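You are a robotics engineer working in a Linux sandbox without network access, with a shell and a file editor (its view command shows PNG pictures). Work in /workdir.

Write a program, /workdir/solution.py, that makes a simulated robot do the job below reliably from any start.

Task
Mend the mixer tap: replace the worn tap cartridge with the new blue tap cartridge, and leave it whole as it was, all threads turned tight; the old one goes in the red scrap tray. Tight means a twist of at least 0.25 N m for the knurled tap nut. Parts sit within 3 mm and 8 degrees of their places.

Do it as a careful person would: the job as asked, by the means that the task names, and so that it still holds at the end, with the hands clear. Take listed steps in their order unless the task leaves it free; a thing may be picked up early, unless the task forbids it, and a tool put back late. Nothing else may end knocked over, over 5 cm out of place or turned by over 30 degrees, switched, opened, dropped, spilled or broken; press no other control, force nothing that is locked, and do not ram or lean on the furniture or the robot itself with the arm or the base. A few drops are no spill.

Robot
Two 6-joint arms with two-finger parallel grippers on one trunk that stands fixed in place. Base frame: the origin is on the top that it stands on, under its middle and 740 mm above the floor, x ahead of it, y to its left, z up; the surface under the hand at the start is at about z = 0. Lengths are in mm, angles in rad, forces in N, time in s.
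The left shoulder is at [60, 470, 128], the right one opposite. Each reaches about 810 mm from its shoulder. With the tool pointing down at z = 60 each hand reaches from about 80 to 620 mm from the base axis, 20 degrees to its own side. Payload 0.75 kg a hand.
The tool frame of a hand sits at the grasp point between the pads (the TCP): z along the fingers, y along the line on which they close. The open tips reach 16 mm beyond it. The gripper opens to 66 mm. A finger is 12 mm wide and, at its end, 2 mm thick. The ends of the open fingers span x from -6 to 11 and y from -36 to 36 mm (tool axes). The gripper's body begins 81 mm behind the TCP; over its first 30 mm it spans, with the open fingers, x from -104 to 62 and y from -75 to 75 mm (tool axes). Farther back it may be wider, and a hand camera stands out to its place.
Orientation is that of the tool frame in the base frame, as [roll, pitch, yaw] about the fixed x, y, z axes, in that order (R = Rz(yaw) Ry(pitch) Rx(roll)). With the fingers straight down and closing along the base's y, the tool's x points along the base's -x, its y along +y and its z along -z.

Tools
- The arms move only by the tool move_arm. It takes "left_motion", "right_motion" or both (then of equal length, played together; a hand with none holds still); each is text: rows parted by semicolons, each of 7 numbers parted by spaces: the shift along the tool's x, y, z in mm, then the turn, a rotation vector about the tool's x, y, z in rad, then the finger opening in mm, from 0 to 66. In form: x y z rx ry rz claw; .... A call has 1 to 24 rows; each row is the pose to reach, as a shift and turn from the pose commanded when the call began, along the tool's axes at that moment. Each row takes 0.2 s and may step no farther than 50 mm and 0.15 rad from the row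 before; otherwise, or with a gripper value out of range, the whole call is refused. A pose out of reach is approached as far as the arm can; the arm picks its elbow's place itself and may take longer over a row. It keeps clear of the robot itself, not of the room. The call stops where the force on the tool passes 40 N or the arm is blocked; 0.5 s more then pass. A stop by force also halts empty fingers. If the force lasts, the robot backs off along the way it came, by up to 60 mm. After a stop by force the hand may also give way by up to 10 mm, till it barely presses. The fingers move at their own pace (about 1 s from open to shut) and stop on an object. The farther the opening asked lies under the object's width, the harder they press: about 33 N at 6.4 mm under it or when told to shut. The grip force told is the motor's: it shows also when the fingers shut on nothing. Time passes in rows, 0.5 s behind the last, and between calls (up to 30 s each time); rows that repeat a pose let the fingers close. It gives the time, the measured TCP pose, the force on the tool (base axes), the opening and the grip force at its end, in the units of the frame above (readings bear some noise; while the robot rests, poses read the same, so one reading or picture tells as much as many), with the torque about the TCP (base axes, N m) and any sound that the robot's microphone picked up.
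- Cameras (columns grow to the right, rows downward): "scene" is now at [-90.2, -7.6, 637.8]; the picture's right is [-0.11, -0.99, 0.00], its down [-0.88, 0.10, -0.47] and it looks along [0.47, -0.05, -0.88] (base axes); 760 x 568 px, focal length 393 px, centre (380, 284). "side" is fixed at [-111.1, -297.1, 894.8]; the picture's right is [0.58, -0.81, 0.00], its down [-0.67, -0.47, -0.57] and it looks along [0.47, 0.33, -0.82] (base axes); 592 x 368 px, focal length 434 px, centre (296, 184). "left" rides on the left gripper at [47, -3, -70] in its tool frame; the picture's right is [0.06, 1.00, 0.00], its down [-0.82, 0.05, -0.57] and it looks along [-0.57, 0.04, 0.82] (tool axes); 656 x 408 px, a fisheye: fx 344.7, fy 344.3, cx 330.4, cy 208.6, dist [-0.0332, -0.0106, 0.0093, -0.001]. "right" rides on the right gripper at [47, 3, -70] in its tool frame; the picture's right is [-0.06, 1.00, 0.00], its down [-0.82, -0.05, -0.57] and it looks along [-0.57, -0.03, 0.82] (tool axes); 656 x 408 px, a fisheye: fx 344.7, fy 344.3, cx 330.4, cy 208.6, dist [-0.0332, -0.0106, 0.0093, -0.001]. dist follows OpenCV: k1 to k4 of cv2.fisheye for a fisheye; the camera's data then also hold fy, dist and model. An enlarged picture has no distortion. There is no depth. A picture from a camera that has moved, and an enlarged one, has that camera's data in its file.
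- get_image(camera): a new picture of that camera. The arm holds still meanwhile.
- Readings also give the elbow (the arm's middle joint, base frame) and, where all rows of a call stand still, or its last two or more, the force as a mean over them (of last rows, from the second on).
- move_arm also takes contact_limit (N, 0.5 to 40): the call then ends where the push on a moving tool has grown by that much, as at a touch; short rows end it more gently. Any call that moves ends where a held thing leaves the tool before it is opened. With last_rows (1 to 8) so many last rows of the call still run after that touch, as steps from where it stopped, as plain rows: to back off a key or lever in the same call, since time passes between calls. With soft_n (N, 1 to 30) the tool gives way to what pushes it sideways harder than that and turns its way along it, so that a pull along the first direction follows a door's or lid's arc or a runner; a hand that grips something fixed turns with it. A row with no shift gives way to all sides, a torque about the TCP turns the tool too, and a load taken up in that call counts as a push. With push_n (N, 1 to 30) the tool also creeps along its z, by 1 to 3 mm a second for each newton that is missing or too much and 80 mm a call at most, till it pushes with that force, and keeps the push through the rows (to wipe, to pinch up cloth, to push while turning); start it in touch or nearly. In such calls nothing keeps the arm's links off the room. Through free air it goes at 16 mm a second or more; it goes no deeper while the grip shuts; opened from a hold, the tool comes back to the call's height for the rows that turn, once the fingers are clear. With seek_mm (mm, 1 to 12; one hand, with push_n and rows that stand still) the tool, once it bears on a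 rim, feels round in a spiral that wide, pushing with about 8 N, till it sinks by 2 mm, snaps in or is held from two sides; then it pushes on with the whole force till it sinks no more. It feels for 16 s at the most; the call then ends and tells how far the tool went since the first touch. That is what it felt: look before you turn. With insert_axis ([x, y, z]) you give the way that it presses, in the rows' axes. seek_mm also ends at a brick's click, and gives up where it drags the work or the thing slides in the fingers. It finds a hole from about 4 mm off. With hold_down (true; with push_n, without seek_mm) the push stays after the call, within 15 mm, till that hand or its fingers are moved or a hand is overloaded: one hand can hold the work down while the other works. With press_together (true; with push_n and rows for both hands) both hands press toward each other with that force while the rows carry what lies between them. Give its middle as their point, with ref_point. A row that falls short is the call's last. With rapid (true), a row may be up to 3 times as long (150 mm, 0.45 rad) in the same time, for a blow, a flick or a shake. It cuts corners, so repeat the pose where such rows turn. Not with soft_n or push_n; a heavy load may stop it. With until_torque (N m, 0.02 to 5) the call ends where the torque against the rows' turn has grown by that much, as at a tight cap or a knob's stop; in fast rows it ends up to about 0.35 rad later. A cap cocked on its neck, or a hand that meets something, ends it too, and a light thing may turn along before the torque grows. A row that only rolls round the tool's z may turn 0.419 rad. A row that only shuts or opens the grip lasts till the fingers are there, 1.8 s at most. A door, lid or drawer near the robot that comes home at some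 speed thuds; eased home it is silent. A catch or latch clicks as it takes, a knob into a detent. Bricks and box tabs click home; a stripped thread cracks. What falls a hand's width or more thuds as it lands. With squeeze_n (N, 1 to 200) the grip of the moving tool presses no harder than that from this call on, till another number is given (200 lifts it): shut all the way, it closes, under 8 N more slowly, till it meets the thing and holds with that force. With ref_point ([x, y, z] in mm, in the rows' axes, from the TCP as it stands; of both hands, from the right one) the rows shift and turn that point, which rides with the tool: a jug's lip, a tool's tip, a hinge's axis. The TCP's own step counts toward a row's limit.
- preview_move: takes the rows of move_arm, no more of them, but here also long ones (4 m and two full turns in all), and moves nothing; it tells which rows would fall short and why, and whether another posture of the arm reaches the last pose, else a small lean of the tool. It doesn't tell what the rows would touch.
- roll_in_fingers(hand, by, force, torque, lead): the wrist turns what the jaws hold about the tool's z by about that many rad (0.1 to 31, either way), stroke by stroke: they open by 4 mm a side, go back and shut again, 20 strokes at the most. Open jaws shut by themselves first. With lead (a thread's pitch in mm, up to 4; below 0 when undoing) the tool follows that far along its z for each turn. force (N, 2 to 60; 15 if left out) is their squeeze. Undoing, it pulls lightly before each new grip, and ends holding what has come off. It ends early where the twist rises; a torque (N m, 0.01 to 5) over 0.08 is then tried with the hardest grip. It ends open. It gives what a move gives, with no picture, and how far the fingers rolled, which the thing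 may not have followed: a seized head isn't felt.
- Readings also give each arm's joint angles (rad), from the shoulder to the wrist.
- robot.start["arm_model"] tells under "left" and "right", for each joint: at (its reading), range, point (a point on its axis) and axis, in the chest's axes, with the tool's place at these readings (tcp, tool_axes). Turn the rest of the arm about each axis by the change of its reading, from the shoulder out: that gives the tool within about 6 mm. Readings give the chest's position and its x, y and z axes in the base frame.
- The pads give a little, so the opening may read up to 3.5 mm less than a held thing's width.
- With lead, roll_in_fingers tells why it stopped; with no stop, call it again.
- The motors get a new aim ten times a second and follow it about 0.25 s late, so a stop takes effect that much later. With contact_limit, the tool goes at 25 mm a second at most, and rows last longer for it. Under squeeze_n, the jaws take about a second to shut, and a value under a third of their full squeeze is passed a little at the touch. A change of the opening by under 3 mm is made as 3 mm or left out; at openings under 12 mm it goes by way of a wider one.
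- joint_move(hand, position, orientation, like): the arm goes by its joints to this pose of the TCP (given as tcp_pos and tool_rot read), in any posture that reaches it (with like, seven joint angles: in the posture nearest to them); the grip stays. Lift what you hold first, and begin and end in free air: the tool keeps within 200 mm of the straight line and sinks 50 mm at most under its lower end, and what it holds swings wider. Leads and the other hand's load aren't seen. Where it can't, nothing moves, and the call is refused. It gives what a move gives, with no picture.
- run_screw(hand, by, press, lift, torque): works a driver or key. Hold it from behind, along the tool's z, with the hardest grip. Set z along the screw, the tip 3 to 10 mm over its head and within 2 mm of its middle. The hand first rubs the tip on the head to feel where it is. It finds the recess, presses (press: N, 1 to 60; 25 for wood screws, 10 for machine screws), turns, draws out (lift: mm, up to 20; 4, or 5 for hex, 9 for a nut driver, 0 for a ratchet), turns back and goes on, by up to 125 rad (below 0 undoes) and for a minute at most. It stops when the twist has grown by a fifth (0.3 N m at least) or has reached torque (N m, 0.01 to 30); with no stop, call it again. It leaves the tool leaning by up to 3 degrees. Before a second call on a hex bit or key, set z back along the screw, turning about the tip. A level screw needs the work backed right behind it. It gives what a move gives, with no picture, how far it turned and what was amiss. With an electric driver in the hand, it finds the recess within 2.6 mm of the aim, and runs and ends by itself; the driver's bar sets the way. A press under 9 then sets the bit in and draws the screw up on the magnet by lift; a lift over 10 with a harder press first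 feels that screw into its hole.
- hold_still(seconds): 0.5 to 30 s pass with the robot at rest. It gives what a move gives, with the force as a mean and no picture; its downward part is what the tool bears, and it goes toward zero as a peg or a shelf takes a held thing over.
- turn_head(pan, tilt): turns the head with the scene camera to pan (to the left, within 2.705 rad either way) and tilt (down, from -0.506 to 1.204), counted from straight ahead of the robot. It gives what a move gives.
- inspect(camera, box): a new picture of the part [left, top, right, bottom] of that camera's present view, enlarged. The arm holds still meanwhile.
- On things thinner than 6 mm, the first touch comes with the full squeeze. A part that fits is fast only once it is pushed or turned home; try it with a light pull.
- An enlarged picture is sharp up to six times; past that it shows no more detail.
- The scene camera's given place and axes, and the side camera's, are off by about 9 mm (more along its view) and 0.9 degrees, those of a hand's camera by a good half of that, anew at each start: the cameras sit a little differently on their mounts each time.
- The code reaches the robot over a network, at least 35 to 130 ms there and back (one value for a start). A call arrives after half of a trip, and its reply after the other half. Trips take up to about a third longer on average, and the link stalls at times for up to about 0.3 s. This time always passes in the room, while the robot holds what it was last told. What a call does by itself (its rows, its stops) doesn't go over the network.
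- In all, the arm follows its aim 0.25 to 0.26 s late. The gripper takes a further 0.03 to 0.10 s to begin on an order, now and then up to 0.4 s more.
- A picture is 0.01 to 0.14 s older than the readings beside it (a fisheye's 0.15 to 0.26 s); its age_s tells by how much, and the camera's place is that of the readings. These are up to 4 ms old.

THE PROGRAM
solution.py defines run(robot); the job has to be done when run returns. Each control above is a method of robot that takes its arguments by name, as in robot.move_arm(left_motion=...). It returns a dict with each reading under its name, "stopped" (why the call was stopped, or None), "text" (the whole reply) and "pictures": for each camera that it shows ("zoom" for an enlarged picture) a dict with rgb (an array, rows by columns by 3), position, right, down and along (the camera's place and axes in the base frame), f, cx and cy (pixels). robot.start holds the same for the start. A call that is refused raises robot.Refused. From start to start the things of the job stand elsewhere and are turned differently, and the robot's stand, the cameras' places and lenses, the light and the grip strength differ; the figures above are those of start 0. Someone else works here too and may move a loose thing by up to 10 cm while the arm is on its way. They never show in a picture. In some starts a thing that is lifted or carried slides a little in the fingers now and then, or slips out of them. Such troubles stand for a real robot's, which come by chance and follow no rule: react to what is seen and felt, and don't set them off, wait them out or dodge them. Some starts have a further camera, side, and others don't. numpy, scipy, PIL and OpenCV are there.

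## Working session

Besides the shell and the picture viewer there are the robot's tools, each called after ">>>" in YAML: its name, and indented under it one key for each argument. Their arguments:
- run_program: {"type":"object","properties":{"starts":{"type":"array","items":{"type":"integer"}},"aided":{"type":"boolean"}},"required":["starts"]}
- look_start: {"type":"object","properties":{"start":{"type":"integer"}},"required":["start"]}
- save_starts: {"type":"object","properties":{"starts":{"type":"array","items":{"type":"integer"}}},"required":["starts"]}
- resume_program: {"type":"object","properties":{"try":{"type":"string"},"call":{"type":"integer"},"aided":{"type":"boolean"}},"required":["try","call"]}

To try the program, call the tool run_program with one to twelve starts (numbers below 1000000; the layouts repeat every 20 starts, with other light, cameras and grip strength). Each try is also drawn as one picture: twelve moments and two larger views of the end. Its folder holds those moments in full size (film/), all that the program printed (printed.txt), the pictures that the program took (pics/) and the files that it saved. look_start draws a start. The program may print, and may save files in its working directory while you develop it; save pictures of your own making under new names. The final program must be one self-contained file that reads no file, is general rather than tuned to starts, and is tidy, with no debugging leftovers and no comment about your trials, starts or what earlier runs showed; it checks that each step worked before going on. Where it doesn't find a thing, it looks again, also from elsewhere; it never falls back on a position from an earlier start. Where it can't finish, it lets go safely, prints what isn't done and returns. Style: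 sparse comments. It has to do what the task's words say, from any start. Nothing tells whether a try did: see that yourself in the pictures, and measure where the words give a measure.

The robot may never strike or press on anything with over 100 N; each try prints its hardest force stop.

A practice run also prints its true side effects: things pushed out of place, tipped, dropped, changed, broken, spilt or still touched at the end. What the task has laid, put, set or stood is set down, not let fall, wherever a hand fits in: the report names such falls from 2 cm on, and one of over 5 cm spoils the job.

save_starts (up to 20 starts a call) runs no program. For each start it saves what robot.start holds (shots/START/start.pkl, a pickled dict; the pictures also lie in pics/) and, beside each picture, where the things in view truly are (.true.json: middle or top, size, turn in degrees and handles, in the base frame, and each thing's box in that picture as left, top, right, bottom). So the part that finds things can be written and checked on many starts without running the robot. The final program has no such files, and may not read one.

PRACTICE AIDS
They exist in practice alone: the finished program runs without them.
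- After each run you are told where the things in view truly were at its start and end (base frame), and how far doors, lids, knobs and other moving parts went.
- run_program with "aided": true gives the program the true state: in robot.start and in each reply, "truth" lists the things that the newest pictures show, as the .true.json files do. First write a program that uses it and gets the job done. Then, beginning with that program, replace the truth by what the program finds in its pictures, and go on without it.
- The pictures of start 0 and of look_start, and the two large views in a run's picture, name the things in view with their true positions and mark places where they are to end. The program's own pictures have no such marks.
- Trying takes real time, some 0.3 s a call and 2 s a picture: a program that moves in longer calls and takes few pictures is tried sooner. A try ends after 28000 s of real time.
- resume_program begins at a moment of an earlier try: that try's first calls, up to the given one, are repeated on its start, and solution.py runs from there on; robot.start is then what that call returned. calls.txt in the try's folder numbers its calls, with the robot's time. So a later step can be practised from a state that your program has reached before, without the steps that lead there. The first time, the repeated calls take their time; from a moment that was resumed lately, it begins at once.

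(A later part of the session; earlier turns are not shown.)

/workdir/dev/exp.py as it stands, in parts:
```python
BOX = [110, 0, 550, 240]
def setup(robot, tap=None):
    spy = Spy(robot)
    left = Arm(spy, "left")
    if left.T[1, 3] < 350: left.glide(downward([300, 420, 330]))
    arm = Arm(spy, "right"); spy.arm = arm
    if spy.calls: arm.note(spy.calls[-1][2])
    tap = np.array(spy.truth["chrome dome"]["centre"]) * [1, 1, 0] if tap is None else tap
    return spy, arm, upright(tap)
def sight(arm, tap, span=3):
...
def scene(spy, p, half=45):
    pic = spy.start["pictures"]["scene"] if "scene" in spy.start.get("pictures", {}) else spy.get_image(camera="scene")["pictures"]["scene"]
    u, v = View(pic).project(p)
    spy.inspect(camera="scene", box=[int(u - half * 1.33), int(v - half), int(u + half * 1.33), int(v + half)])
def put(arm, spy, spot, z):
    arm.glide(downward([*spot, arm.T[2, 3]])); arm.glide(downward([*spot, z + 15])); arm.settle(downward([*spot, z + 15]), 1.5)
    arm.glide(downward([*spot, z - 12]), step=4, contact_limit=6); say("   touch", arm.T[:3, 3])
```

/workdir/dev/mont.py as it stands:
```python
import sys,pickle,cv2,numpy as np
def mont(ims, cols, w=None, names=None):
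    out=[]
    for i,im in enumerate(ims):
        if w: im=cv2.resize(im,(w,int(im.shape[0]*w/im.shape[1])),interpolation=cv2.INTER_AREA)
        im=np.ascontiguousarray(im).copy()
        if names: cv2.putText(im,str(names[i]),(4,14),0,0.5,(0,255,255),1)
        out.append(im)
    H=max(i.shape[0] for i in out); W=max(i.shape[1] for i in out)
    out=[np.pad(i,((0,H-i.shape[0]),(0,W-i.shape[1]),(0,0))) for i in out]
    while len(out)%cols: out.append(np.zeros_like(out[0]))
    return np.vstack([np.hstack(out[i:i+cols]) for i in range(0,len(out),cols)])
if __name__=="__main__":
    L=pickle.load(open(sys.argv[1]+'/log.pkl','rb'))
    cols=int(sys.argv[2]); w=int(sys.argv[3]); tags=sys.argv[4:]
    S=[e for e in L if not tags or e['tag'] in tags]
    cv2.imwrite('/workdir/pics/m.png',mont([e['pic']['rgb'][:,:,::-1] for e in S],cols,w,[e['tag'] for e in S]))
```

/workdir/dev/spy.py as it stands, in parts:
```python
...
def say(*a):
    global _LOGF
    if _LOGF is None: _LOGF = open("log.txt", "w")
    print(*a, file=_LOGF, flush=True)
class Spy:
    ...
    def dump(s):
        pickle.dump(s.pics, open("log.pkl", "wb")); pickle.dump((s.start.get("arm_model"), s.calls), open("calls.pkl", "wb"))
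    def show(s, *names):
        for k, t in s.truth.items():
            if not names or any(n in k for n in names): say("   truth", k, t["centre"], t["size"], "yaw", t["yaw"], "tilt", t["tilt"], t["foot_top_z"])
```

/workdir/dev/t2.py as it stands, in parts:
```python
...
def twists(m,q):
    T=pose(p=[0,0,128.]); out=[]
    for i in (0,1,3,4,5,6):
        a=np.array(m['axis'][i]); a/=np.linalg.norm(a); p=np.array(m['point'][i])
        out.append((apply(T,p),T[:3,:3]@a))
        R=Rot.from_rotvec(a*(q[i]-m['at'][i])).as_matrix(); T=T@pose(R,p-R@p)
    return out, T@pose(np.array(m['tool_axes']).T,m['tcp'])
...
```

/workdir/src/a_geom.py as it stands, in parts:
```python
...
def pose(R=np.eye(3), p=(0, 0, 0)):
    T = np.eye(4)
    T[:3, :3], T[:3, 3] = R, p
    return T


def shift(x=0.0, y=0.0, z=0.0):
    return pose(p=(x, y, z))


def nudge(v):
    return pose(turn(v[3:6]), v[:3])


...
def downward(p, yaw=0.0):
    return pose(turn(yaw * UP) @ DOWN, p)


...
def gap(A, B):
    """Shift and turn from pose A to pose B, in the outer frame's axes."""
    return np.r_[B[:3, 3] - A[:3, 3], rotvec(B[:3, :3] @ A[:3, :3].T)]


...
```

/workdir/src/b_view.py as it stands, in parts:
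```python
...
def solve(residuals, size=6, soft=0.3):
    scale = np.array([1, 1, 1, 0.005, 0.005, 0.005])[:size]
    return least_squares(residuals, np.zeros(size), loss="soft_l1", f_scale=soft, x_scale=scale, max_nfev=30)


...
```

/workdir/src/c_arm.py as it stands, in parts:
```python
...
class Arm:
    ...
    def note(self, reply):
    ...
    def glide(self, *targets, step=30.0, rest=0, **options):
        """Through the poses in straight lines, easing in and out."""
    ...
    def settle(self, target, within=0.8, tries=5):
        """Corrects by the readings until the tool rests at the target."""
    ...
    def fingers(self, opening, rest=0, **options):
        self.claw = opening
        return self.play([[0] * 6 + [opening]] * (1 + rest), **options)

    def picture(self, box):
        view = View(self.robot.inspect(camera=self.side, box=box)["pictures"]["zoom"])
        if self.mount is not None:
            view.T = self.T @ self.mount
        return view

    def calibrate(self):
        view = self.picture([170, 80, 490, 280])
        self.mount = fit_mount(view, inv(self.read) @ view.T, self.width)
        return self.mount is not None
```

```bash
cd /workdir; cut -c1-230 runs/005_start0/log.txt; python3 - <<'EOF'
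import pickle
print([e['tag']+e['cam'][0] for e in pickle.load(open('/workdir/runs/005_start0/log.pkl','rb'))])
EOF
```

```text
  #1 t=2.2 move_a 8 [137.64  75.48  17.38  -0.    -0.01  -0.    66.  ]  p=[200.8, -248.9, 299.3] w=66.1 g=0.1 F=[2.9, 3.7, 4.1] T=[-0.15, 0.18, 0.02] 
calib True [[ -0.05  -0.81  -0.58  46.04]
 [  1.    -0.04  -0.03   1.81]
 [  0.    -0.58   0.81 -69.07]
 [  0.     0.     0.     1.  ]]
  #3 t=4.9 move_a 8 [-129.26   98.82   -1.41   -0.     -0.      0.     66.  ]  p=[327.2, -151.2, 300.0] w=66.1 g=0.1 F=[-4.9, -5.9, -6.5] T=[0.12, -0.08, -0.06] 
   sight: jump [ 3.28 -1.26  0.6 ] [-2.66 -0.95  2.26] tool in tap [-19.52  -2.46 300.6 ] [-2.75 -1.18  2.24]
  #5 t=6.5 move_a 3 [-18.31   4.87  65.82  -0.05   0.02   0.04  66.  ]  p=[348.0, -144.5, 236.0] w=66.1 g=0.0 F=[3.1, 2.7, 3.0] T=[-0.13, 0.06, -0.04] 
  #6 t=7.3 move_a 1 [ 0.78 -3.4   0.89 -0.   -0.    0.01 66.  ]  p=[348.2, -146.5, 229.5] w=66.1 g=0.1 F=[5.9, 6.8, 3.6] T=[-0.19, 0.07, 0.03] 
  #7 t=8.1 move_a 1 [ 0.95 -1.81 -4.29 -0.01 -0.01  0.01 66.  ]  p=[347.1, -148.4, 232.0] w=66.1 g=0.0 F=[5.9, 6.3, 3.4] T=[-0.11, 0.13, 0.03] 
  #8 t=8.8 move_a 1 [ 0.08 -0.22 -2.35 -0.    0.    0.   66.  ]  p=[347.4, -149.2, 232.7] w=66.1 g=0.1 F=[3.8, 3.5, -0.5] T=[0.05, -0.14, 0.03] 
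  #9 t=9.6 move_a 1 [ 0.32  0.42 -1.8  -0.    0.   -0.   66.  ]  p=[346.6, -150.1, 232.9] w=66.1 g=0.0 F=[0.0, 0.6, -3.6] T=[0.07, -0.15, -0.01] 
  #10 t=10.3 move_a 1 [-0.3   1.16 -1.64 -0.   -0.   -0.   66.  ]  p=[346.1, -150.1, 235.3] w=66.1 g=0.0 F=[0.7, 1.2, -3.5] T=[0.05, -0.07, -0.04] 
   sight: jump [ 0.89 -0.25  0.43] [ 0.13 -0.21  0.06] tool in tap [ -0.01  -1.69 235.78] [-0.11  0.   -0.26]
  #12 t=11.2 move_a 1 [-0.    1.35  0.62 -0.   -0.   -0.   66.  ]  p=[346.0, -149.3, 236.0] w=66.1 g=0.0 F=[-1.0, -1.0, -2.7] T=[-0.04, -0.02, 0.0] 
  #13 t=12.0 move_a 1 [-0.11  0.72  1.14  0.   -0.   -0.   66.  ]  p=[347.0, -148.5, 236.3] w=66.1 g=0.1 F=[1.9, 1.5, -0.2] T=[-0.12, 0.13, 0.0] 
  #14 t=12.8 move_a 1 [ 0.68  0.05  1.37  0.01  0.    0.   66.  ]  p=[346.7, -148.5, 236.4] w=66.1 g=0.1 F=[-1.9, -1.5, -2.6] T=[0.17, -0.08, -0.02] 
  #15 t=13.5 move_a 1 [ 0.47  0.08  1.46  0.01  0.   -0.   66.  ]  p=[346.5, -148.0, 236.5] w=66.1 g=0.0 F=[-2.8, -1.8, -1.9] T=[0.14, -0.02, -0.04] 
  #16 t=14.3 move_a 1 [ 0.31 -0.34  1.54  0.    0.    0.   66.  ]  p=[345.2, -148.6, 236.7] w=66.1 g=0.1 F=[-1.6, -1.8, -1.8] T=[0.14, -0.1, -0.03] 
  #17 t=15.3 move_a 1 [ 0.  0.  0.  0.  0.  0. 48.]  p=[345.3, -148.8, 236.8] w=47.9 g=0.1 F=[0.4, 0.6, 1.4] T=[-0.12, 0.12, 0.03] 
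  #18 t=17.2 move_a 7 [-0.63  0.39 54.29 -0.    0.    0.   48.  ]  p=[345.7, -145.2, 185.8] w=47.9 g=0.0 F=[2.2, 2.5, 3.5] T=[-0.1, 0.13, 0.02] 
  #19 t=18.0 move_a 1 [-0.38 -2.53  2.58  0.01  0.01  0.   48.  ]  p=[344.6, -145.7, 184.1] w=47.9 g=0.1 F=[-1.4, -1.0, 0.4] T=[0.07, -0.11, -0.04] 
  #20 t=18.7 move_a 1 [-1.29 -2.13  1.24  0.    0.    0.01 48.  ]  p=[346.9, -148.8, 183.2] w=47.9 g=0.1 F=[1.4, 0.7, 2.7] T=[-0.04, -0.03, -0.01] 
  #21 t=19.5 move_a 1 [ 0.52  0.34  0.52  0.   -0.    0.   48.  ]  p=[346.6, -149.0, 182.8] w=47.9 g=0.1 F=[1.8, 2.0, 2.5] T=[-0.16, 0.04, 0.02] 
   sight: jump [-0.53 -0.01  0.19] [0.19 0.08 0.05] tool in tap [ -0.18  -0.62 183.45] [0.25 0.19 0.15]
  #24 t=21.1 move_a 2 [0. 0. 0. 0. 0. 0. 0.]  p=[346.4, -148.7, 182.4] w=31.2 g=32.6 F=[0.4, 1.0, 3.7] T=[0.08, 0.08, 0.0] 
   sight: jump [ 0.14 -0.27  0.12] [ 0.05  0.01 -0.01] tool in tap [ -0.22  -0.6  183.21] [ 0.13  0.02 -0.04]
  #26 t=22.0 move_a 1 [ 0.  0. -4.  0.  0. -0.  0.]  p=[346.4, -148.7, 182.4] w=31.2 g=33.3 F=[-0.9, -0.8, -4.6] T=[0.27, -0.16, 0.01] 
   z [ 349.78 -150.6   183.21]
  #27 t=22.7 move_a 1 [ 0.  0. -4.  0.  0. -0.  0.]  p=[346.4, -148.7, 182.5] w=31.2 g=32.7 F=[-1.3, -0.9, -9.2] T=[0.47, -0.31, 0.03] 
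   z [ 349.8  -150.63  183.32]
  #28 t=23.6 move_a 1 [ 0.  0. -4. -0. -0. -0.  0.]  p=[346.1, -149.0, 186.0] w=31.2 g=33.7 F=[0.0, -1.0, -5.5] T=[0.16, -0.18, -0.03] heard: pop
   z [ 349.5  -150.9   186.85]
  #29 t=24.4 move_a 1 [ 0.  0. -4. -0.  0.  0.  0.]  p=[346.1, -149.2, 190.7] w=31.2 g=32.7 F=[-2.0, -2.7, -5.2] T=[0.09, -0.19, -0.01] 
   z [ 349.57 -151.13  191.56]
  #30 t=25.1 move_a 1 [ 0.  0. -4.  0. -0.  0.  0.]  p=[346.3, -149.2, 194.2] w=31.2 g=33.2 F=[-1.2, -0.4, -6.5] T=[0.11, -0.2, -0.01] 
   z [ 349.73 -151.11  195.03]
  #31 t=25.9 move_a 1 [-0.  0. -4.  0.  0.  0.  0.]  p=[345.2, -149.9, 197.9] w=31.2 g=33.2 F=[-3.3, -2.6, -4.8] T=[0.1, -0.17, -0.05] 
   z [ 348.64 -151.84  198.74]
  #32 t=26.9 move_a 2 [ -0.57   1.31 -46.29  -0.01  -0.02  -0.     0.  ]  p=[347.4, -149.9, 243.6] w=31.2 g=33.0 F=[-2.3, -3.4, -4.1] T=[0.16, -0.12, -0.02] 
   board not found
   truth blue tap cartridge [213.0, -172.0, 40.0] [31.0, 35.0, 80.0] yaw -172.0 tilt 0 [0.0, 80.0]
   truth chrome dome [350.0, -150.0, 131.0] [55.0, 55.0, 61.0] yaw -90.0 tilt 0 [100.0, 161.0]
   truth mixer lever [316.0, -151.0, 239.0] [32.0, 101.0, 21.0] yaw -91.0 tilt 0 [229.0, 250.0]
   truth red scrap tray [320.0, 180.0, 13.0] [150.0, 130.0, 25.0] yaw -90.0 tilt 0 [0.0, 25.0]
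   truth mixer tap leaflet [592.0, -28.0, 133.0] [420.0, 193.0, 265.0] yaw -107.0 tilt 0 [0.0, 265.0]
   truth hot limit ring [350.0, -150.0, 148.0] [29.0, 29.0, 9.0] yaw -90.0 tilt 0 [144.0, 153.0]
   truth worn tap cartridge [348.0, -150.0, 140.0] [31.0, 35.0, 80.0] yaw -90.0 tilt 0 [100.0, 180.0]
  #35 t=29.2 move_a 8 [  20.11 -178.4    -0.03    0.     -0.     -0.      0.  ]  p=[319.4, -325.7, 239.1] w=31.2 g=33.3 F=[5.1, 3.6, 2.0] T=[-0.1, 0.05, 0.03] 
  #36 t=31.6 move_a 9 [ -9.1   -1.69 207.51   0.    -0.02  -0.     0.  ]  p=[326.6, -318.5, 37.0] w=31.2 g=33.4 F=[2.2, -1.2, 1.5] T=[-0.09, 0.1, 0.03] 
  #37 t=32.4 move_a 1 [  0.15 -10.09   5.68   0.01   0.01   0.02   0.  ]  p=[324.9, -325.5, 31.2] w=31.2 g=33.2 F=[1.2, 0.1, 1.7] T=[0.01, 0.19, -0.02] 
  #38 t=33.1 move_a 1 [-1.38 -2.45  0.09  0.    0.    0.01  0.  ]  p=[326.2, -327.6, 30.2] w=31.2 g=32.8 F=[0.9, 0.6, 1.4] T=[-0.03, 0.12, -0.04] 
  #39 t=35.1 move_a 9 [-0.39 -1.01 26.14  0.    0.    0.    0.  ] {'contact_limit': 6} p=[325.5, -329.1, 16.4] w=31.2 g=33.5 F=[-0.5, -0.3, -1.1] T=[0.07, -0.15, -0.04] stopped in row 7 (right hand): the force on the tool changed 
   touch [ 328.75 -330.3    17.42]
  #41 t=36.2 move_a 1 [ 0.  0.  0.  0.  0.  0. 50.]  p=[325.7, -333.5, 16.8] w=49.8 g=0.1 F=[-1.9, -3.9, 1.2] T=[0.15, -0.12, 0.01] 
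  #42 t=37.2 move_a 2 [ -0.   0. -60.   0.   0.   0.  50.]  p=[321.7, -332.6, 69.8] w=50.2 g=0.0 F=[-0.7, 0.4, -3.9] T=[0.1, -0.09, -0.05] 
   truth mixer lever [291.0, -330.0, 7.0] [32.0, 101.0, 21.0] yaw -90.0 tilt 11 [-13.0, 27.0]
  #44 t=40.6 move_a 14 [ -19.53  182.79 -162.29   -0.01   -0.02   -0.01   50.  ]  p=[361.2, -158.3, 242.2] w=50.2 g=0.0 F=[-6.0, -5.7, -3.5] T=[0.14, -0.05, 0.07] 
  #45 t=41.6 move_a 1 [ 0.  0.  0.  0.  0.  0. 66.]  p=[361.5, -157.4, 242.3] w=66.1 g=0.1 F=[-0.6, 0.2, 1.4] T=[-0.09, 0.16, 0.01] 
  #46 t=42.5 move_a 2 [15.68  8.56 12.72 -0.    0.03 -0.03 66.  ]  p=[347.8, -147.8, 233.5] w=66.1 g=0.0 F=[0.6, 1.4, 3.3] T=[-0.17, 0.06, -0.03] 
  #47 t=43.3 move_a 1 [ 1.07 -0.35  3.47  0.    0.01 -0.   66.  ]  p=[347.2, -147.4, 228.2] w=66.1 g=0.1 F=[2.9, 2.3, 1.9] T=[-0.16, 0.06, 0.0] 
  #48 t=44.0 move_a 1 [ 0.58 -0.62 -0.76  0.    0.   -0.   66.  ]  p=[346.0, -147.9, 228.1] w=66.1 g=0.0 F=[-1.9, -1.5, -1.7] T=[0.09, -0.13, -0.03] 
   sight: jump [ 0.09 -0.04 -0.15] [-0.08  0.01 -0.07] tool in tap [ -0.38   0.23 228.81] [-0.24  0.09 -0.03]
  #50 t=46.0 move_a 6 [-0.45 -0.05 43.81 -0.   -0.   -0.   66.  ]  p=[346.2, -146.5, 186.8] w=66.1 g=0.1 F=[1.6, 1.3, 3.1] T=[-0.14, 0.07, 0.0] 
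  #51 t=46.7 move_a 1 [-0.25 -1.23  1.97  0.   -0.    0.01 66.  ]  p=[345.4, -146.8, 181.1] w=66.1 g=0.1 F=[3.0, 3.9, 2.5] T=[-0.16, 0.05, 0.03] 
  #52 t=47.5 move_a 1 [-0.91 -0.96 -2.59 -0.   -0.    0.   66.  ]  p=[345.2, -147.0, 181.0] w=66.1 g=0.0 F=[-0.2, -0.1, -1.1] T=[0.13, -0.19, -0.01] 
  #53 t=48.3 move_a 1 [-1.06 -0.79 -2.67 -0.   -0.    0.   66.  ]  p=[345.8, -148.5, 181.3] w=66.1 g=0.0 F=[-0.7, -0.2, -1.5] T=[0.17, -0.05, -0.01] 
  #54 t=49.0 move_a 1 [-0.55  0.39 -2.41 -0.   -0.   -0.   66.  ]  p=[345.6, -148.8, 182.5] w=66.1 g=0.0 F=[-1.9, -2.2, -3.4] T=[0.1, -0.13, -0.01] 
  #55 t=49.8 move_a 1 [-0.71  0.63 -1.44 -0.   -0.   -0.   66.  ]  p=[345.8, -148.6, 182.8] w=66.1 g=0.1 F=[0.2, 0.4, -1.0] T=[-0.12, 0.11, 0.02] 
   sight: jump [-0.16  0.05  0.11] [0.06 0.01 0.08] tool in tap [ -0.85  -0.57 183.61] [-0.29  0.34  0.13]
  #57 t=50.7 move_a 1 [-0.68  0.45 -1.12 -0.   -0.    0.   66.  ]  p=[347.5, -147.6, 185.1] w=66.1 g=0.1 F=[-1.7, -1.0, -3.6] T=[0.02, -0.07, -0.01] 
  #58 t=51.5 move_a 1 [ 0.63 -0.39  0.69  0.   -0.    0.   66.  ]  p=[348.2, -148.1, 185.1] w=66.1 g=0.1 F=[2.0, 1.9, 0.7] T=[-0.07, 0.17, 0.0] 
  #59 t=52.2 move_a 1 [ 1.22 -0.01  0.71 -0.    0.   -0.   66.  ]  p=[348.7, -147.7, 185.2] w=66.1 g=0.0 F=[3.8, 4.5, 0.7] T=[-0.02, -0.01, -0.03] 
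  #60 t=53.0 move_a 1 [ 1.61 -0.35  0.78  0.    0.   -0.   66.  ]  p=[348.0, -148.1, 183.6] w=66.1 g=0.1 F=[5.7, 6.5, 2.8] T=[-0.14, 0.08, 0.01] 
  #61 t=53.8 move_a 1 [ 1.05  0.01 -0.49  0.    0.    0.   66.  ]  p=[346.7, -148.1, 184.0] w=66.1 g=0.1 F=[4.4, 3.1, -0.7] T=[0.08, -0.16, -0.03] 
  #62 t=55.3 move_a 5 [-0.09 -0.15 34.75  0.   -0.   -0.   66.  ]  p=[345.3, -146.5, 159.9] w=66.1 g=0.0 F=[2.0, 1.2, 1.9] T=[-0.09, 0.16, 0.03] 
  #63 t=56.1 move_a 1 [-1.44 -1.72 10.58  0.02  0.01  0.   66.  ]  p=[345.1, -146.9, 150.2] w=66.1 g=0.1 F=[0.8, 1.5, 2.7] T=[-0.07, 0.13, 0.02] 
  #64 t=56.9 move_a 1 [-1.4  -0.92  0.79  0.    0.    0.01 66.  ]  p=[345.6, -146.6, 148.5] w=66.1 g=0.1 F=[0.2, 0.7, 2.9] T=[-0.1, 0.17, 0.0] 
  #65 t=57.6 move_a 1 [-1.02 -1.17 -0.58  0.    0.    0.   66.  ]  p=[347.0, -148.2, 147.6] w=66.1 g=0.1 F=[0.7, 1.1, 1.4] T=[-0.03, 0.09, -0.02] 
   sight: jump [-1.67  1.11  0.19] [ 0.09 -0.1   0.25] tool in tap [ -1.52   1.04 148.6 ] [ 0.22 -0.27  0.27]
  #67 t=59.5 move_a 2 [0. 0. 0. 0. 0. 0. 0.]  p=[347.1, -148.9, 147.2] w=54.3 g=32.6 F=[-2.3, -1.9, 1.1] T=[0.25, -0.09, 0.0] 
   sight: jump [ 1.44 -0.95  0.13] [-0.12  0.   -0.15] tool in tap [  0.04  -0.62 148.36] [-0.08 -0.26  0.12]
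  #69 t=60.7 move_a 1 [-0. -0. -4.  0. -0. -0.  0.]  p=[346.6, -149.5, 147.4] w=54.3 g=33.0 F=[-1.5, -1.9, -2.9] T=[0.23, -0.1, 0.02] 
   z [ 349.57 -151.25  148.58]
  #70 t=61.4 move_a 1 [ 0. -0. -4.  0.  0.  0.  0.]  p=[347.1, -149.6, 151.0] w=54.3 g=32.7 F=[-2.7, -2.4, -4.6] T=[0.19, -0.15, -0.05] 
   z [ 350.11 -151.34  152.2 ]
  #71 t=62.2 move_a 1 [-0.  0. -4. -0.  0. -0.  0.]  p=[347.0, -149.5, 153.8] w=54.3 g=33.0 F=[-1.4, -0.8, -4.0] T=[0.23, -0.16, 0.03] 
   z [ 350.01 -151.24  155.  ]
  #72 t=63.1 move_a 1 [-0.  0. -4. -0. -0. -0.  0.]  p=[346.8, -149.5, 156.0] w=54.3 g=32.9 F=[1.4, 0.9, -3.4] T=[0.15, -0.24, -0.03] 
   z [ 349.82 -151.25  157.2 ]
  #73 t=63.8 move_a 1 [-0. -0. -4. -0. -0. -0.  0.]  p=[347.3, -149.3, 158.5] w=54.3 g=32.8 F=[0.5, 1.4, -5.8] T=[0.2, -0.28, -0.03] 
   z [ 350.34 -151.02  159.71]
  #74 t=64.6 move_a 1 [ 0.  0. -4. -0. -0.  0.  0.]  p=[347.3, -149.4, 162.1] w=54.3 g=32.8 F=[1.1, 1.0, -5.2] T=[0.17, -0.22, 0.02] 
   z [ 350.33 -151.16  163.29]
  #75 t=67.0 move_a 9 [  0.57   0.02 -91.72  -0.01  -0.     0.     0.  ]  p=[349.0, -153.5, 253.3] w=54.3 g=33.0 F=[-2.5, -1.9, -4.1] T=[0.09, -0.17, 0.0] 
   sight: jump [ 0.09 -0.64 -2.12] [-0.03  0.14 -0.15] tool in tap [  2.32  -5.65 252.32] [-0.61  0.69 -1.24]
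   truth blue tap cartridge [213.0, -172.0, 40.0] [31.0, 35.0, 80.0] yaw -172.0 tilt 0 [0.0, 80.0]
   truth chrome dome [352.0, -155.0, 237.0] [55.0, 55.0, 61.0] yaw -91.0 tilt 1 [206.0, 268.0]
   truth mixer lever [291.0, -330.0, 7.0] [32.0, 101.0, 21.0] yaw -90.0 tilt 11 [-13.0, 27.0]
   truth red scrap tray [320.0, 180.0, 13.0] [150.0, 130.0, 25.0] yaw -90.0 tilt 0 [0.0, 25.0]
   truth mixer tap leaflet [592.0, -28.0, 133.0] [420.0, 193.0, 265.0] yaw -107.0 tilt 0 [0.0, 265.0]
   truth hot limit ring [350.0, -150.0, 148.0] [29.0, 29.0, 9.0] yaw -90.0 tilt 0 [144.0, 153.0]
   truth worn tap cartridge [348.0, -150.0, 140.0] [31.0, 35.0, 80.0] yaw -90.0 tilt 0 [100.0, 180.0]
   truth knurled tap nut [350.0, -150.0, 130.0] [48.0, 48.0, 27.0] yaw -90.0 tilt 0 [117.0, 144.0]
  #78 t=69.8 move_a 10 [ 128.08 -197.14    3.64   -0.01   -0.01   -0.02    0.  ]  p=[209.4, -340.3, 251.3] w=54.3 g=32.6 F=[3.0, 2.9, 2.2] T=[0.1, -0.16, -0.01] 
  #79 t=72.2 move_a 9 [ -1.42  -7.21 185.5    0.02   0.01   0.     0.  ]  p=[209.7, -337.6, 67.5] w=54.3 g=32.5 F=[1.1, 0.9, 2.7] T=[-0.15, 0.12, 0.03] 
  #80 t=72.9 move_a 1 [-4.49 -6.75  1.95  0.01 -0.    0.02  0.  ]  p=[211.7, -342.8, 64.7] w=54.3 g=32.5 F=[0.4, 0.7, 1.9] T=[-0.05, 0.16, -0.05] 
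  #81 t=73.7 move_a 1 [-2.15 -1.2  -0.6   0.   -0.    0.01  0.  ]  p=[213.6, -345.4, 63.2] w=54.3 g=33.4 F=[-0.8, -1.1, -0.8] T=[0.13, -0.1, 0.02] 
  #82 t=74.7 move_a 1 [-0.68  0.89 -1.79 -0.   -0.    0.    0.  ]  p=[212.9, -346.6, 63.3] w=54.3 g=32.8 F=[-0.9, -0.1, -1.7] T=[0.0, 0.13, -0.03] 
  #83 t=75.4 move_a 1 [-1.17  1.86 -1.69 -0.01 -0.01 -0.01  0.  ]  p=[213.1, -346.4, 63.5] w=54.3 g=32.6 F=[-0.6, -1.4, -3.1] T=[0.02, -0.06, 0.0] 
  #84 t=76.2 move_a 1 [-1.02  1.66 -1.52 -0.01 -0.01 -0.    0.  ]  p=[215.3, -344.7, 65.6] w=54.3 g=33.0 F=[1.0, -0.3, -2.8] T=[-0.12, 0.12, 0.06] 
  #85 t=78.2 move_a 9 [ 0.93  0.33 27.17 -0.    0.    0.    0.  ] {'contact_limit': 6} p=[216.0, -341.3, 54.1] w=54.3 g=32.8 F=[0.0, -1.2, -1.7] T=[0.11, -0.16, -0.01] stopped in row 7 (right hand): the force on the tool changed b
   touch [ 221.32 -346.66   53.65]
  #87 t=79.2 move_a 1 [ 0.  0.  0.  0.  0.  0. 66.]  p=[215.8, -341.5, 54.2] w=66.1 g=0.2 F=[-0.7, -0.7, -1.9] T=[0.06, -0.13, -0.02] 
  #88 t=80.2 move_a 2 [  0.   0. -60.  -0.  -0.   0.  66.]  p=[213.5, -345.1, 110.2] w=66.1 g=0.1 F=[-0.7, -0.8, -4.1] T=[0.1, -0.05, -0.02] 
   truth chrome dome [217.0, -344.0, 35.0] [55.0, 55.0, 61.0] yaw -90.0 tilt 9 [0.0, 69.0]
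  #90 t=83.6 move_a 14 [-129.4   201.96 -105.11    0.      0.     -0.01   66.  ]  p=[359.7, -159.4, 227.8] w=66.1 g=0.0 F=[-4.8, -5.3, -3.4] T=[0.15, -0.12, 0.01] 
  #91 t=84.6 move_a 2 [13.46 11.24 11.62 -0.    0.02 -0.02 66.  ]  p=[348.8, -145.7, 222.4] w=66.1 g=0.1 F=[-0.1, -0.1, 1.9] T=[-0.11, -0.01, -0.02] 
  #92 t=85.4 move_a 1 [ 2.08 -2.06  6.3   0.01  0.01  0.   66.  ]  p=[347.3, -146.3, 215.1] w=66.1 g=0.0 F=[0.6, 1.2, 3.2] T=[-0.14, 0.1, 0.0] 
  #93 t=86.1 move_a 1 [ 0.42 -1.12 -0.73 -0.    0.    0.   66.  ]  p=[346.6, -146.9, 213.4] w=66.1 g=0.0 F=[2.4, 2.3, 2.6] T=[-0.1, 0.05, 0.01] 
  #94 t=86.9 move_a 1 [-0.13 -0.62 -2.08 -0.   -0.    0.   66.  ]  p=[346.1, -147.2, 212.4] w=66.1 g=0.0 F=[4.3, 4.3, 2.7] T=[-0.14, 0.1, 0.01] 
  #95 t=87.6 move_a 1 [-0.51 -0.39 -2.88 -0.01 -0.    0.   66.  ]  p=[345.8, -147.5, 212.4] w=66.1 g=0.1 F=[0.3, 0.4, -1.3] T=[0.07, -0.15, 0.01] 
   sight: jump [0.06 0.41 1.69] [-0.06 -0.1   0.08] tool in tap [ -0.88   0.56 213.1 ] [-0.42  0.27  0.17]
   truth blue tap cartridge [213.0, -172.0, 40.0] [31.0, 35.0, 80.0] yaw -172.0 tilt 0 [0.0, 80.0]
   truth chrome dome [217.0, -344.0, 35.0] [55.0, 55.0, 61.0] yaw -90.0 tilt 9 [0.0, 69.0]
   truth mixer lever [293.0, -329.0, 7.0] [32.0, 101.0, 21.0] yaw -90.0 tilt 11 [-13.0, 27.0]
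   truth red scrap tray [320.0, 180.0, 13.0] [150.0, 130.0, 25.0] yaw -90.0 tilt 0 [0.0, 25.0]
   truth mixer tap leaflet [592.0, -28.0, 133.0] [420.0, 193.0, 265.0] yaw -107.0 tilt 0 [0.0, 265.0]
   truth hot limit ring [350.0, -150.0, 148.0] [29.0, 29.0, 9.0] yaw -90.0 tilt 0 [144.0, 153.0]
   truth worn tap cartridge [348.0, -150.0, 140.0] [31.0, 35.0, 80.0] yaw -90.0 tilt 0 [100.0, 180.0]
   truth knurled tap nut [350.0, -150.0, 130.0] [48.0, 48.0, 27.0] yaw -90.0 tilt 0 [117.0, 144.0]
['2r', '4r', '11r', '22r', '23s', '25r', '33r', '34s', '40r', '43r', '49r', '56r', '66r', '68r', '76r', '77s', '86r', '89r', '96r', '97r', '98s']
```

```bash
cd /workdir; python3 dev/mont.py runs/005_start0 4 400 25 33 34 40 43 68 76 86 89 96 97 98
```

```text
(no output)
```

View /workdir/pics/m.png

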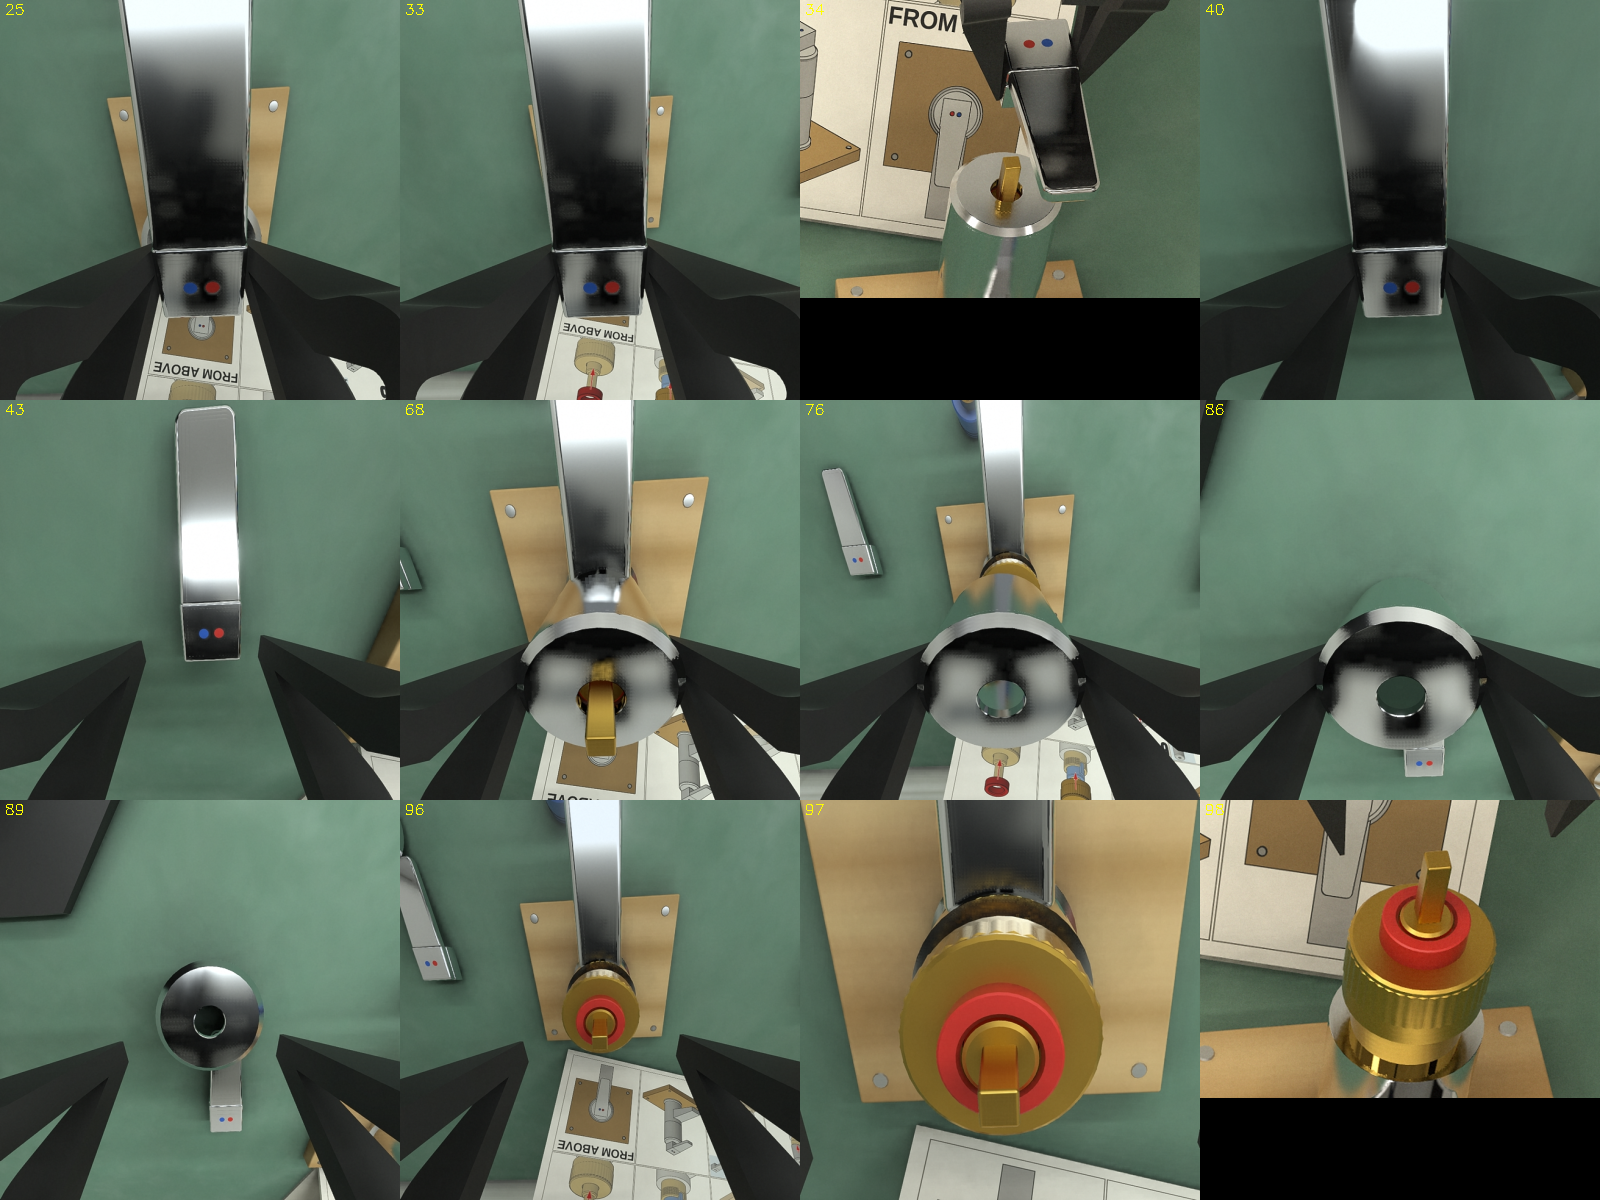

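```bash
cd /workdir; cat > dev/t6.py <<'EOF'
import sys,pickle; sys.path.insert(0,'dev')
exec(open('src/a_geom.py').read())
np.set_printoptions(precision=1,suppress=True,linewidth=200)
from t2 import twists
model,calls=pickle.load(open('runs/005_start0/calls.pkl','rb')); m=model['right']
s=pickle.load(open('shots/0/start.pkl','rb'))
rd=lambda r: pose(Rotation.from_euler('xyz',r['right_tool_rot']).as_matrix(),r['right_tcp_pos'])
cmd=rd(s); qp=np.array(s['right_joint angles']); qc_prev=None
for i,(name,kw,r) in enumerate(calls):
    if name!='move_arm': continue
    row=np.array(kw['right_motion'].split(';')[-1].split(),float)
    cmd=cmd@nudge(row[:6]); T=rd(r)
    if r['stopped']: cmd=T; print(r['stopped'])
    q=np.array(r['right_joint angles']); tw,_=twists(m,q)
    J=np.array([np.r_[np.cross(a,T[:3,3]-p),a] for p,a in tw]).T
    e=np.linalg.solve(J,gap(T,cmd))*1000; idx=[0,1,3,4,5,6]
    dq=(q-qp)[idx]*1000
    tau=J.T@np.r_[np.array(r['right_wrist_force'])/1000,r['right_wrist_torque']]
    if i<26 or 43<i<68: print(i+1,'cmd-meas',gap(T,cmd)[:3],'e mrad',e.round(0).astype(int),'dq',dq.round(0).astype(int),'tau',tau.round(2).tolist())
    qp=q
EOF
python3 dev/t6.py
```

```text
1 cmd-meas [-0.8 -1.1  0.7] e mrad [ 0 -7  4  1 -2  0] dq [ 529 -185  241   -5  -65  529] tau [-0.1, -0.05, -1.59, -0.02, -0.7, -0.02]
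3 cmd-meas [2.05 0.02 1.41] e mrad [ -6   5 -12   6   4  -4] dq [-131  539 -641   -1   96 -132] tau [-0.07, 1.24, 2.51, -0.01, 1.39, 0.06]
5 cmd-meas [-0.3  -1.51 -0.35] e mrad [ -5 -10  16   6 -12  -2] dq [ -47    3  217   45 -239   -6] tau [-0.27, -0.73, -1.46, -0.12, -0.69, 0.05]
6 cmd-meas [-1.43 -2.83  5.11] e mrad [ -5 -24  18   7 -13   2] dq [ -5   0  21   3 -12   0] tau [0.08, -0.46, -2.47, 0.01, -1.62, -0.02]
7 cmd-meas [-1.29 -2.93  6.8 ] e mrad [ -6 -22   9   7  -3   6] dq [  0 -17  15   0 -12   4] tau [-0.06, -0.4, -2.37, 0.04, -1.57, -0.02]
8 cmd-meas [-1.66 -2.5   8.44] e mrad [ -5 -21   2   8   2   4] dq [-2 -2  0  0  2  3] tau [-0.18, 0.62, -0.87, -0.15, -1.16, -0.04]
9 cmd-meas [-1.14 -1.27 10.06] e mrad [ -4 -19  -6   8   3   1] dq [-1  0  0  0  5  2] tau [0.16, 1.44, 0.86, -0.01, -0.23, 0.0]
10 cmd-meas [-0.25 -0.25  9.37] e mrad [ -4 -18  -6   8  -3  -3] dq [ 0  0 -7  2  9  4] tau [0.08, 1.56, 0.74, 0.01, -0.34, 0.04]
12 cmd-meas [-0.08  0.34  8.14] e mrad [ -1 -16  -4   4  -6  -5] dq [ 0 -2 -1  2  0  0] tau [0.03, 1.02, 1.08, -0.06, 0.31, -0.0]
13 cmd-meas [-0.94  0.34  6.75] e mrad [  1 -13  -4   2  -2  -1] dq [ 0  0  0  0 -7 -6] tau [-0.18, 0.52, -0.17, -0.06, -0.3, 0.01]
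14 cmd-meas [-1.33  0.51  5.3 ] e mrad [ 3 -9 -5  1  2 -1] dq [ 1  0 -2 -2  0  2] tau [0.16, 0.68, 1.02, 0.11, 0.31, 0.01]
15 cmd-meas [-1.6   0.2   3.75] e mrad [ 2 -7 -2  2  3  1] dq [ 2  0  0  0  1 -2] tau [0.35, 0.35, 1.01, 0.23, 0.54, 0.04]
16 cmd-meas [-0.64  0.57  1.99] e mrad [ 1 -4 -1  1 -1  0] dq [ 2  0  0 -2  6  4] tau [-0.03, 0.34, 0.78, -0.01, 0.32, 0.02]
17 cmd-meas [-0.74  0.77  1.89] e mrad [ 1 -4 -1  4 -2 -1] dq [0 0 0 0 0 0] tau [0.07, -0.35, -0.38, 0.04, 0.02, -0.02]
18 cmd-meas [-1.34  0.45 -1.3 ] e mrad [ 0  2  1  8  2 -7] dq [   5    0  169   -1 -180    0] tau [0.02, -1.16, -1.64, 0.07, -0.53, -0.01]
19 cmd-meas [-0.03 -1.46 -2.32] e mrad [-6  2  5  8  1 -5] dq [ 0  2  5  3  2 -2] tau [0.13, -0.39, 0.13, 0.04, 0.21, 0.03]
20 cmd-meas [-1.2  -0.49 -2.79] e mrad [-1  3  5  5  1  0] dq [-10   2   2   2   0  -3] tau [-0.26, -1.07, -1.14, -0.13, -0.3, 0.01]
21 cmd-meas [-1.41  0.1  -2.89] e mrad [1 3 5 3 0 3] dq [0 0 2 2 0 0] tau [0.02, -0.78, -1.21, -0.04, -0.4, -0.01]
24 cmd-meas [-1.21 -0.2  -2.49] e mrad [-2  3  4  8  1 -3] dq [ 3  0  0 -6  0  5] tau [0.16, -1.54, -1.35, 0.22, -0.22, 0.0]
26 cmd-meas [-1.09 -0.37  1.51] e mrad [-2  1 -7  8 14 -3] dq [0 0 0 0 0 0] tau [0.07, 1.61, 1.35, 0.05, -0.05, -0.02]
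stopped in row 7 (right hand): the force on the tool changed by as much as was asked; the commanded pose now lies on the row's line, as far along as the tool got
45 cmd-meas [-1.62  0.53  2.93] e mrad [  4 -12   7  -1  -9   5] dq [ 0  0 -2  0 -2  0] tau [0.26, -0.46, -0.21, 0.17, 0.22, -0.01]
46 cmd-meas [-2.54  1.31 -0.9 ] e mrad [  5 -10  18   2 -17   1] dq [ 28   0  32  24 -16   9] tau [0.18, -1.11, -1.08, 0.05, -0.14, 0.03]
47 cmd-meas [-3.05  0.8   0.93] e mrad [  4 -10  12   6  -8  -5] dq [  2   0  15   0 -14   2] tau [-0.27, -0.3, -1.07, -0.17, -0.58, 0.0]
48 cmd-meas [-2.45  0.67  1.76] e mrad [  2 -12  11   6 -10  -4] dq [ 0  0  2  4  7 -5] tau [0.15, 0.34, 0.78, 0.03, 0.33, 0.02]
50 cmd-meas [-2.96  1.47 -0.7 ] e mrad [  5 -10  18   5 -18   1] dq [   0    2  136    1 -143   -9] tau [-0.15, -1.07, -1.23, -0.07, -0.27, 0.01]
51 cmd-meas [-1.99  0.64  2.96] e mrad [  3 -13   9   4  -9   0] dq [  0   0  19   0 -16   5] tau [0.17, -0.67, -1.7, 0.04, -0.83, -0.02]
52 cmd-meas [-0.9  -0.31  5.58] e mrad [  0 -16   4   2  -4   2] dq [0 0 0 0 0 0] tau [0.03, 0.24, 0.15, -0.05, -0.18, -0.0]
53 cmd-meas [-0.45  0.19  7.89] e mrad [  0 -19   1   2  -5   0] dq [-2 -2  0  0  6  4] tau [0.16, 0.45, 0.43, 0.14, -0.03, 0.0]
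54 cmd-meas [0.34 0.71 9.11] e mrad [  0 -21  -1   2  -9   0] dq [ 0  0 -3 -1  5 -2] tau [-0.03, 1.14, 1.51, -0.08, 0.43, 0.0]
55 cmd-meas [ 0.9   1.01 10.28] e mrad [ -1 -24   0   1 -13   1] dq [ 0  0 -2  0  0  0] tau [0.07, 0.62, 0.37, 0.01, 0.08, -0.01]
57 cmd-meas [-0.1   0.34  9.13] e mrad [  1 -25   6   0 -15   4] dq [-2  0 -7  0  0 -2] tau [0.25, 1.38, 1.45, 0.04, 0.33, 0.01]
58 cmd-meas [-1.45  0.54  8.41] e mrad [  2 -27  10   3 -16  -1] dq [ 0  0  0 -2 -2  7] tau [-0.1, 0.02, -0.65, 0.05, -0.39, 0.01]
59 cmd-meas [-3.16  0.25  7.6 ] e mrad [  4 -28  15   5 -14   0] dq [ 0  0  0  0 -3 -3] tau [0.04, 0.04, -1.5, 0.05, -1.17, 0.03]
60 cmd-meas [-4.08  0.45  8.4 ] e mrad [  5 -28  13   5 -10   2] dq [ 0  0  5  0 -4 -2] tau [0.05, -0.57, -2.61, 0.04, -1.58, -0.0]
61 cmd-meas [-3.83  0.49  8.5 ] e mrad [  7 -27  10   0  -8   4] dq [ 0 -3  4  5  2  2] tau [-0.56, 0.43, -1.12, -0.28, -1.22, 0.02]
62 cmd-meas [-2.48  1.01 -2.08] e mrad [  8  -6  16  -4 -17   2] dq [  5   0  80   0 -96   3] tau [-0.27, -0.57, -0.95, -0.06, -0.29, -0.02]
63 cmd-meas [-0.95  0.25 -3.06] e mrad [  3  -3  15  -2 -18   3] dq [  0  16  11  -3 -11  -7] tau [0.19, -0.99, -1.09, 0.15, -0.2, -0.01]
64 cmd-meas [-0.12 -1.01 -2.2 ] e mrad [ -1  -3  11  -2 -11   1] dq [ 0  0  5  0 -8  4] tau [0.14, -1.05, -0.85, 0.15, 0.05, 0.01]
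65 cmd-meas [-0.57 -0.67 -0.79] e mrad [ 0 -2  5 -1 -3  2] dq [-3  1  3  0 -2  0] tau [0.07, -0.5, -0.66, 0.11, -0.18, 0.02]
67 cmd-meas [-0.67  0.03 -0.39] e mrad [ 1 -2  4  1 -4  2] dq [ 0  0  0 -4  2  0] tau [0.19, -0.78, 0.19, 0.18, 0.34, -0.01]
stopped in row 7 (right hand): the force on the tool changed by as much as was asked; the commanded pose now lies on the row's line, as far along as the tool got
```

```bash
cd /workdir; cat >> dev/exp.py <<'EOF'
def approach(arm, tap, z_hi, z, x=0.0, opening=66):
    t = tap[:3, 3]; at = lambda h: downward(t + [x, 0, h])
    arm.claw = opening
    arm.glide(downward([*arm.T[:2, 3], 235]), at(235), at(z_hi)); arm.settle(at(z_hi), 1.5); sight(arm, tap)
    arm.glide(at(z), step=12); arm.settle(at(z)); sight(arm, tap)
def strip2(spy, arm, tap, spots):
    t = tap[:3, 3]; at = lambda z, x=0: downward(t + [x, 0, z])
    arm.glide(downward([200, -250, 300])); say("calib", arm.calibrate(), arm.mount[:3, 3])
    arm.glide(at(300, -20)); sight(arm, tap, 10)
    approach(arm, tap, 215, 183, 2, 48); arm.fingers(0, 1)
    arm.glide(arm.T @ shift(z=-24), step=6); arm.glide(at(235)); put(arm, spy, spots[0], 17); arm.fingers(50)
    approach(arm, tap, 190, 150, 2, 66); arm.fingers(0, 1)
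    arm.glide(arm.T @ shift(z=-90), step=12); put(arm, spy, spots[1], 50); arm.fingers(66); arm.glide(arm.T @ shift(z=-60))
EOF
cat > dev/e4.py <<'EOF'
def run(robot):
    spy, arm, tap = setup(robot)
    try:
        t = tap[:3, 3]
        at = lambda z, x=0, y=0: downward(t + [x, y, z])
        strip2(spy, arm, tap, [[400, -400], [360, -320]])
        say("RING")
        approach(arm, tap, 195, 162, 2.5, 44); arm.fingers(0, 1); sight(arm, tap)
        for i in range(3):
            arm.glide(arm.T @ shift(z=-4)); say("   z", arm.T[:3, 3])
        arm.glide(at(215, 2.5), step=10); sight(arm, tap); arm.picture([230, 50, 430, 250]); scene(spy, t + [0, 0, 170]); spy.show("ring")
        put(arm, spy, [280, -330], 18); arm.fingers(44); arm.glide(arm.T @ shift(z=-50)); arm.picture(BOX); spy.show("ring")
        say("NUT")
        approach(arm, tap, 190, 138, 0.5, 62); arm.fingers(0, 1); sight(arm, tap)
        for i in range(4):
            r = arm.note(spy.roll_in_fingers(hand="right", by=-12, force=30, torque=1.0, lead=-2.0)); say(r["text"][-500:]); say("   z", arm.T[:3, 3])
            arm.claw = 0 if arm.grip > 5 else arm.width
            sight(arm, tap); scene(spy, t + [0, 0, 140], 30); spy.show("nut")
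            if arm.grip > 5: break
        arm.glide(arm.T @ shift(z=-70), step=8); sight(arm, tap); scene(spy, t + [0, 0, 150]); spy.show("nut")
        put(arm, spy, [210, -330], 22); arm.fingers(64); arm.glide(arm.T @ shift(z=-50)); arm.picture(BOX); spy.show("nut")
        say("CART")
        approach(arm, tap, 215, 174, 2.5, 30); arm.picture([230, 0, 430, 200]); scene(spy, t + [0, 0, 140], 30); arm.fingers(0, 1); sight(arm, tap)
        for i in range(8):
            arm.glide(arm.T @ shift(z=-4)); say("   z", arm.T[:3, 3])
        arm.glide(at(235, 2.5), step=10); sight(arm, tap); arm.picture([230, 0, 430, 200]); scene(spy, t + [0, 0, 150], 35); spy.show("worn")
        arm.glide(at(235, 2.5, -90)); scene(spy, t + [0, 0, 120], 20); arm.picture(BOX)
    except Exception:
        print(traceback.format_exc())
    spy.dump()
EOF
cat src/a_geom.py src/b_view.py src/c_arm.py dev/spy.py dev/exp.py dev/e4.py > solution.py
```

```text
(no output)
```

>>> run_program:
  starts: [0]
  aided: true

```text
start 0: the program ran to its end; ended at 410 s after 148 calls; force stops 0; side effects: none; picture: runs/006_start0/film.png
truly, at the start (base frame, mm): blue tap cartridge middle [213.0, -172.0, 40.0], turned -172.0 degrees; chrome dome middle [350.0, -150.0, 131.0], turned -90.0 degrees; mixer lever middle [315.0, -150.0, 178.0], turned -90.0 degrees; red scrap tray top [320.0, 180.0, 4.0], turned -90.0 degrees; red scrap tray middle [320.0, 180.0, 13.0], turned -90.0 degrees
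truly, at the end (base frame, mm): blue tap cartridge middle [213.0, -172.0, 40.0], turned -172.0 degrees; knurled tap nut middle [350.0, -150.0, 135.0], turned -8.0 degrees; hot limit ring middle [278.0, -327.0, 5.0], turned -89.0 degrees; chrome dome middle [355.0, -321.0, 31.0], turned -90.0 degrees; mixer lever middle [359.0, -403.0, 7.0], turned -89.0 degrees; worn tap cartridge middle [348.0, -150.0, 140.0], turned -89.0 degrees; red scrap tray top [320.0, 180.0, 4.0], turned -90.0 degrees; mixer tap leaflet middle [592.0, -28.0, 133.0], turned -107.0 degrees; red scrap tray middle [320.0, 180.0, 13.0], turned -90.0 degrees
```

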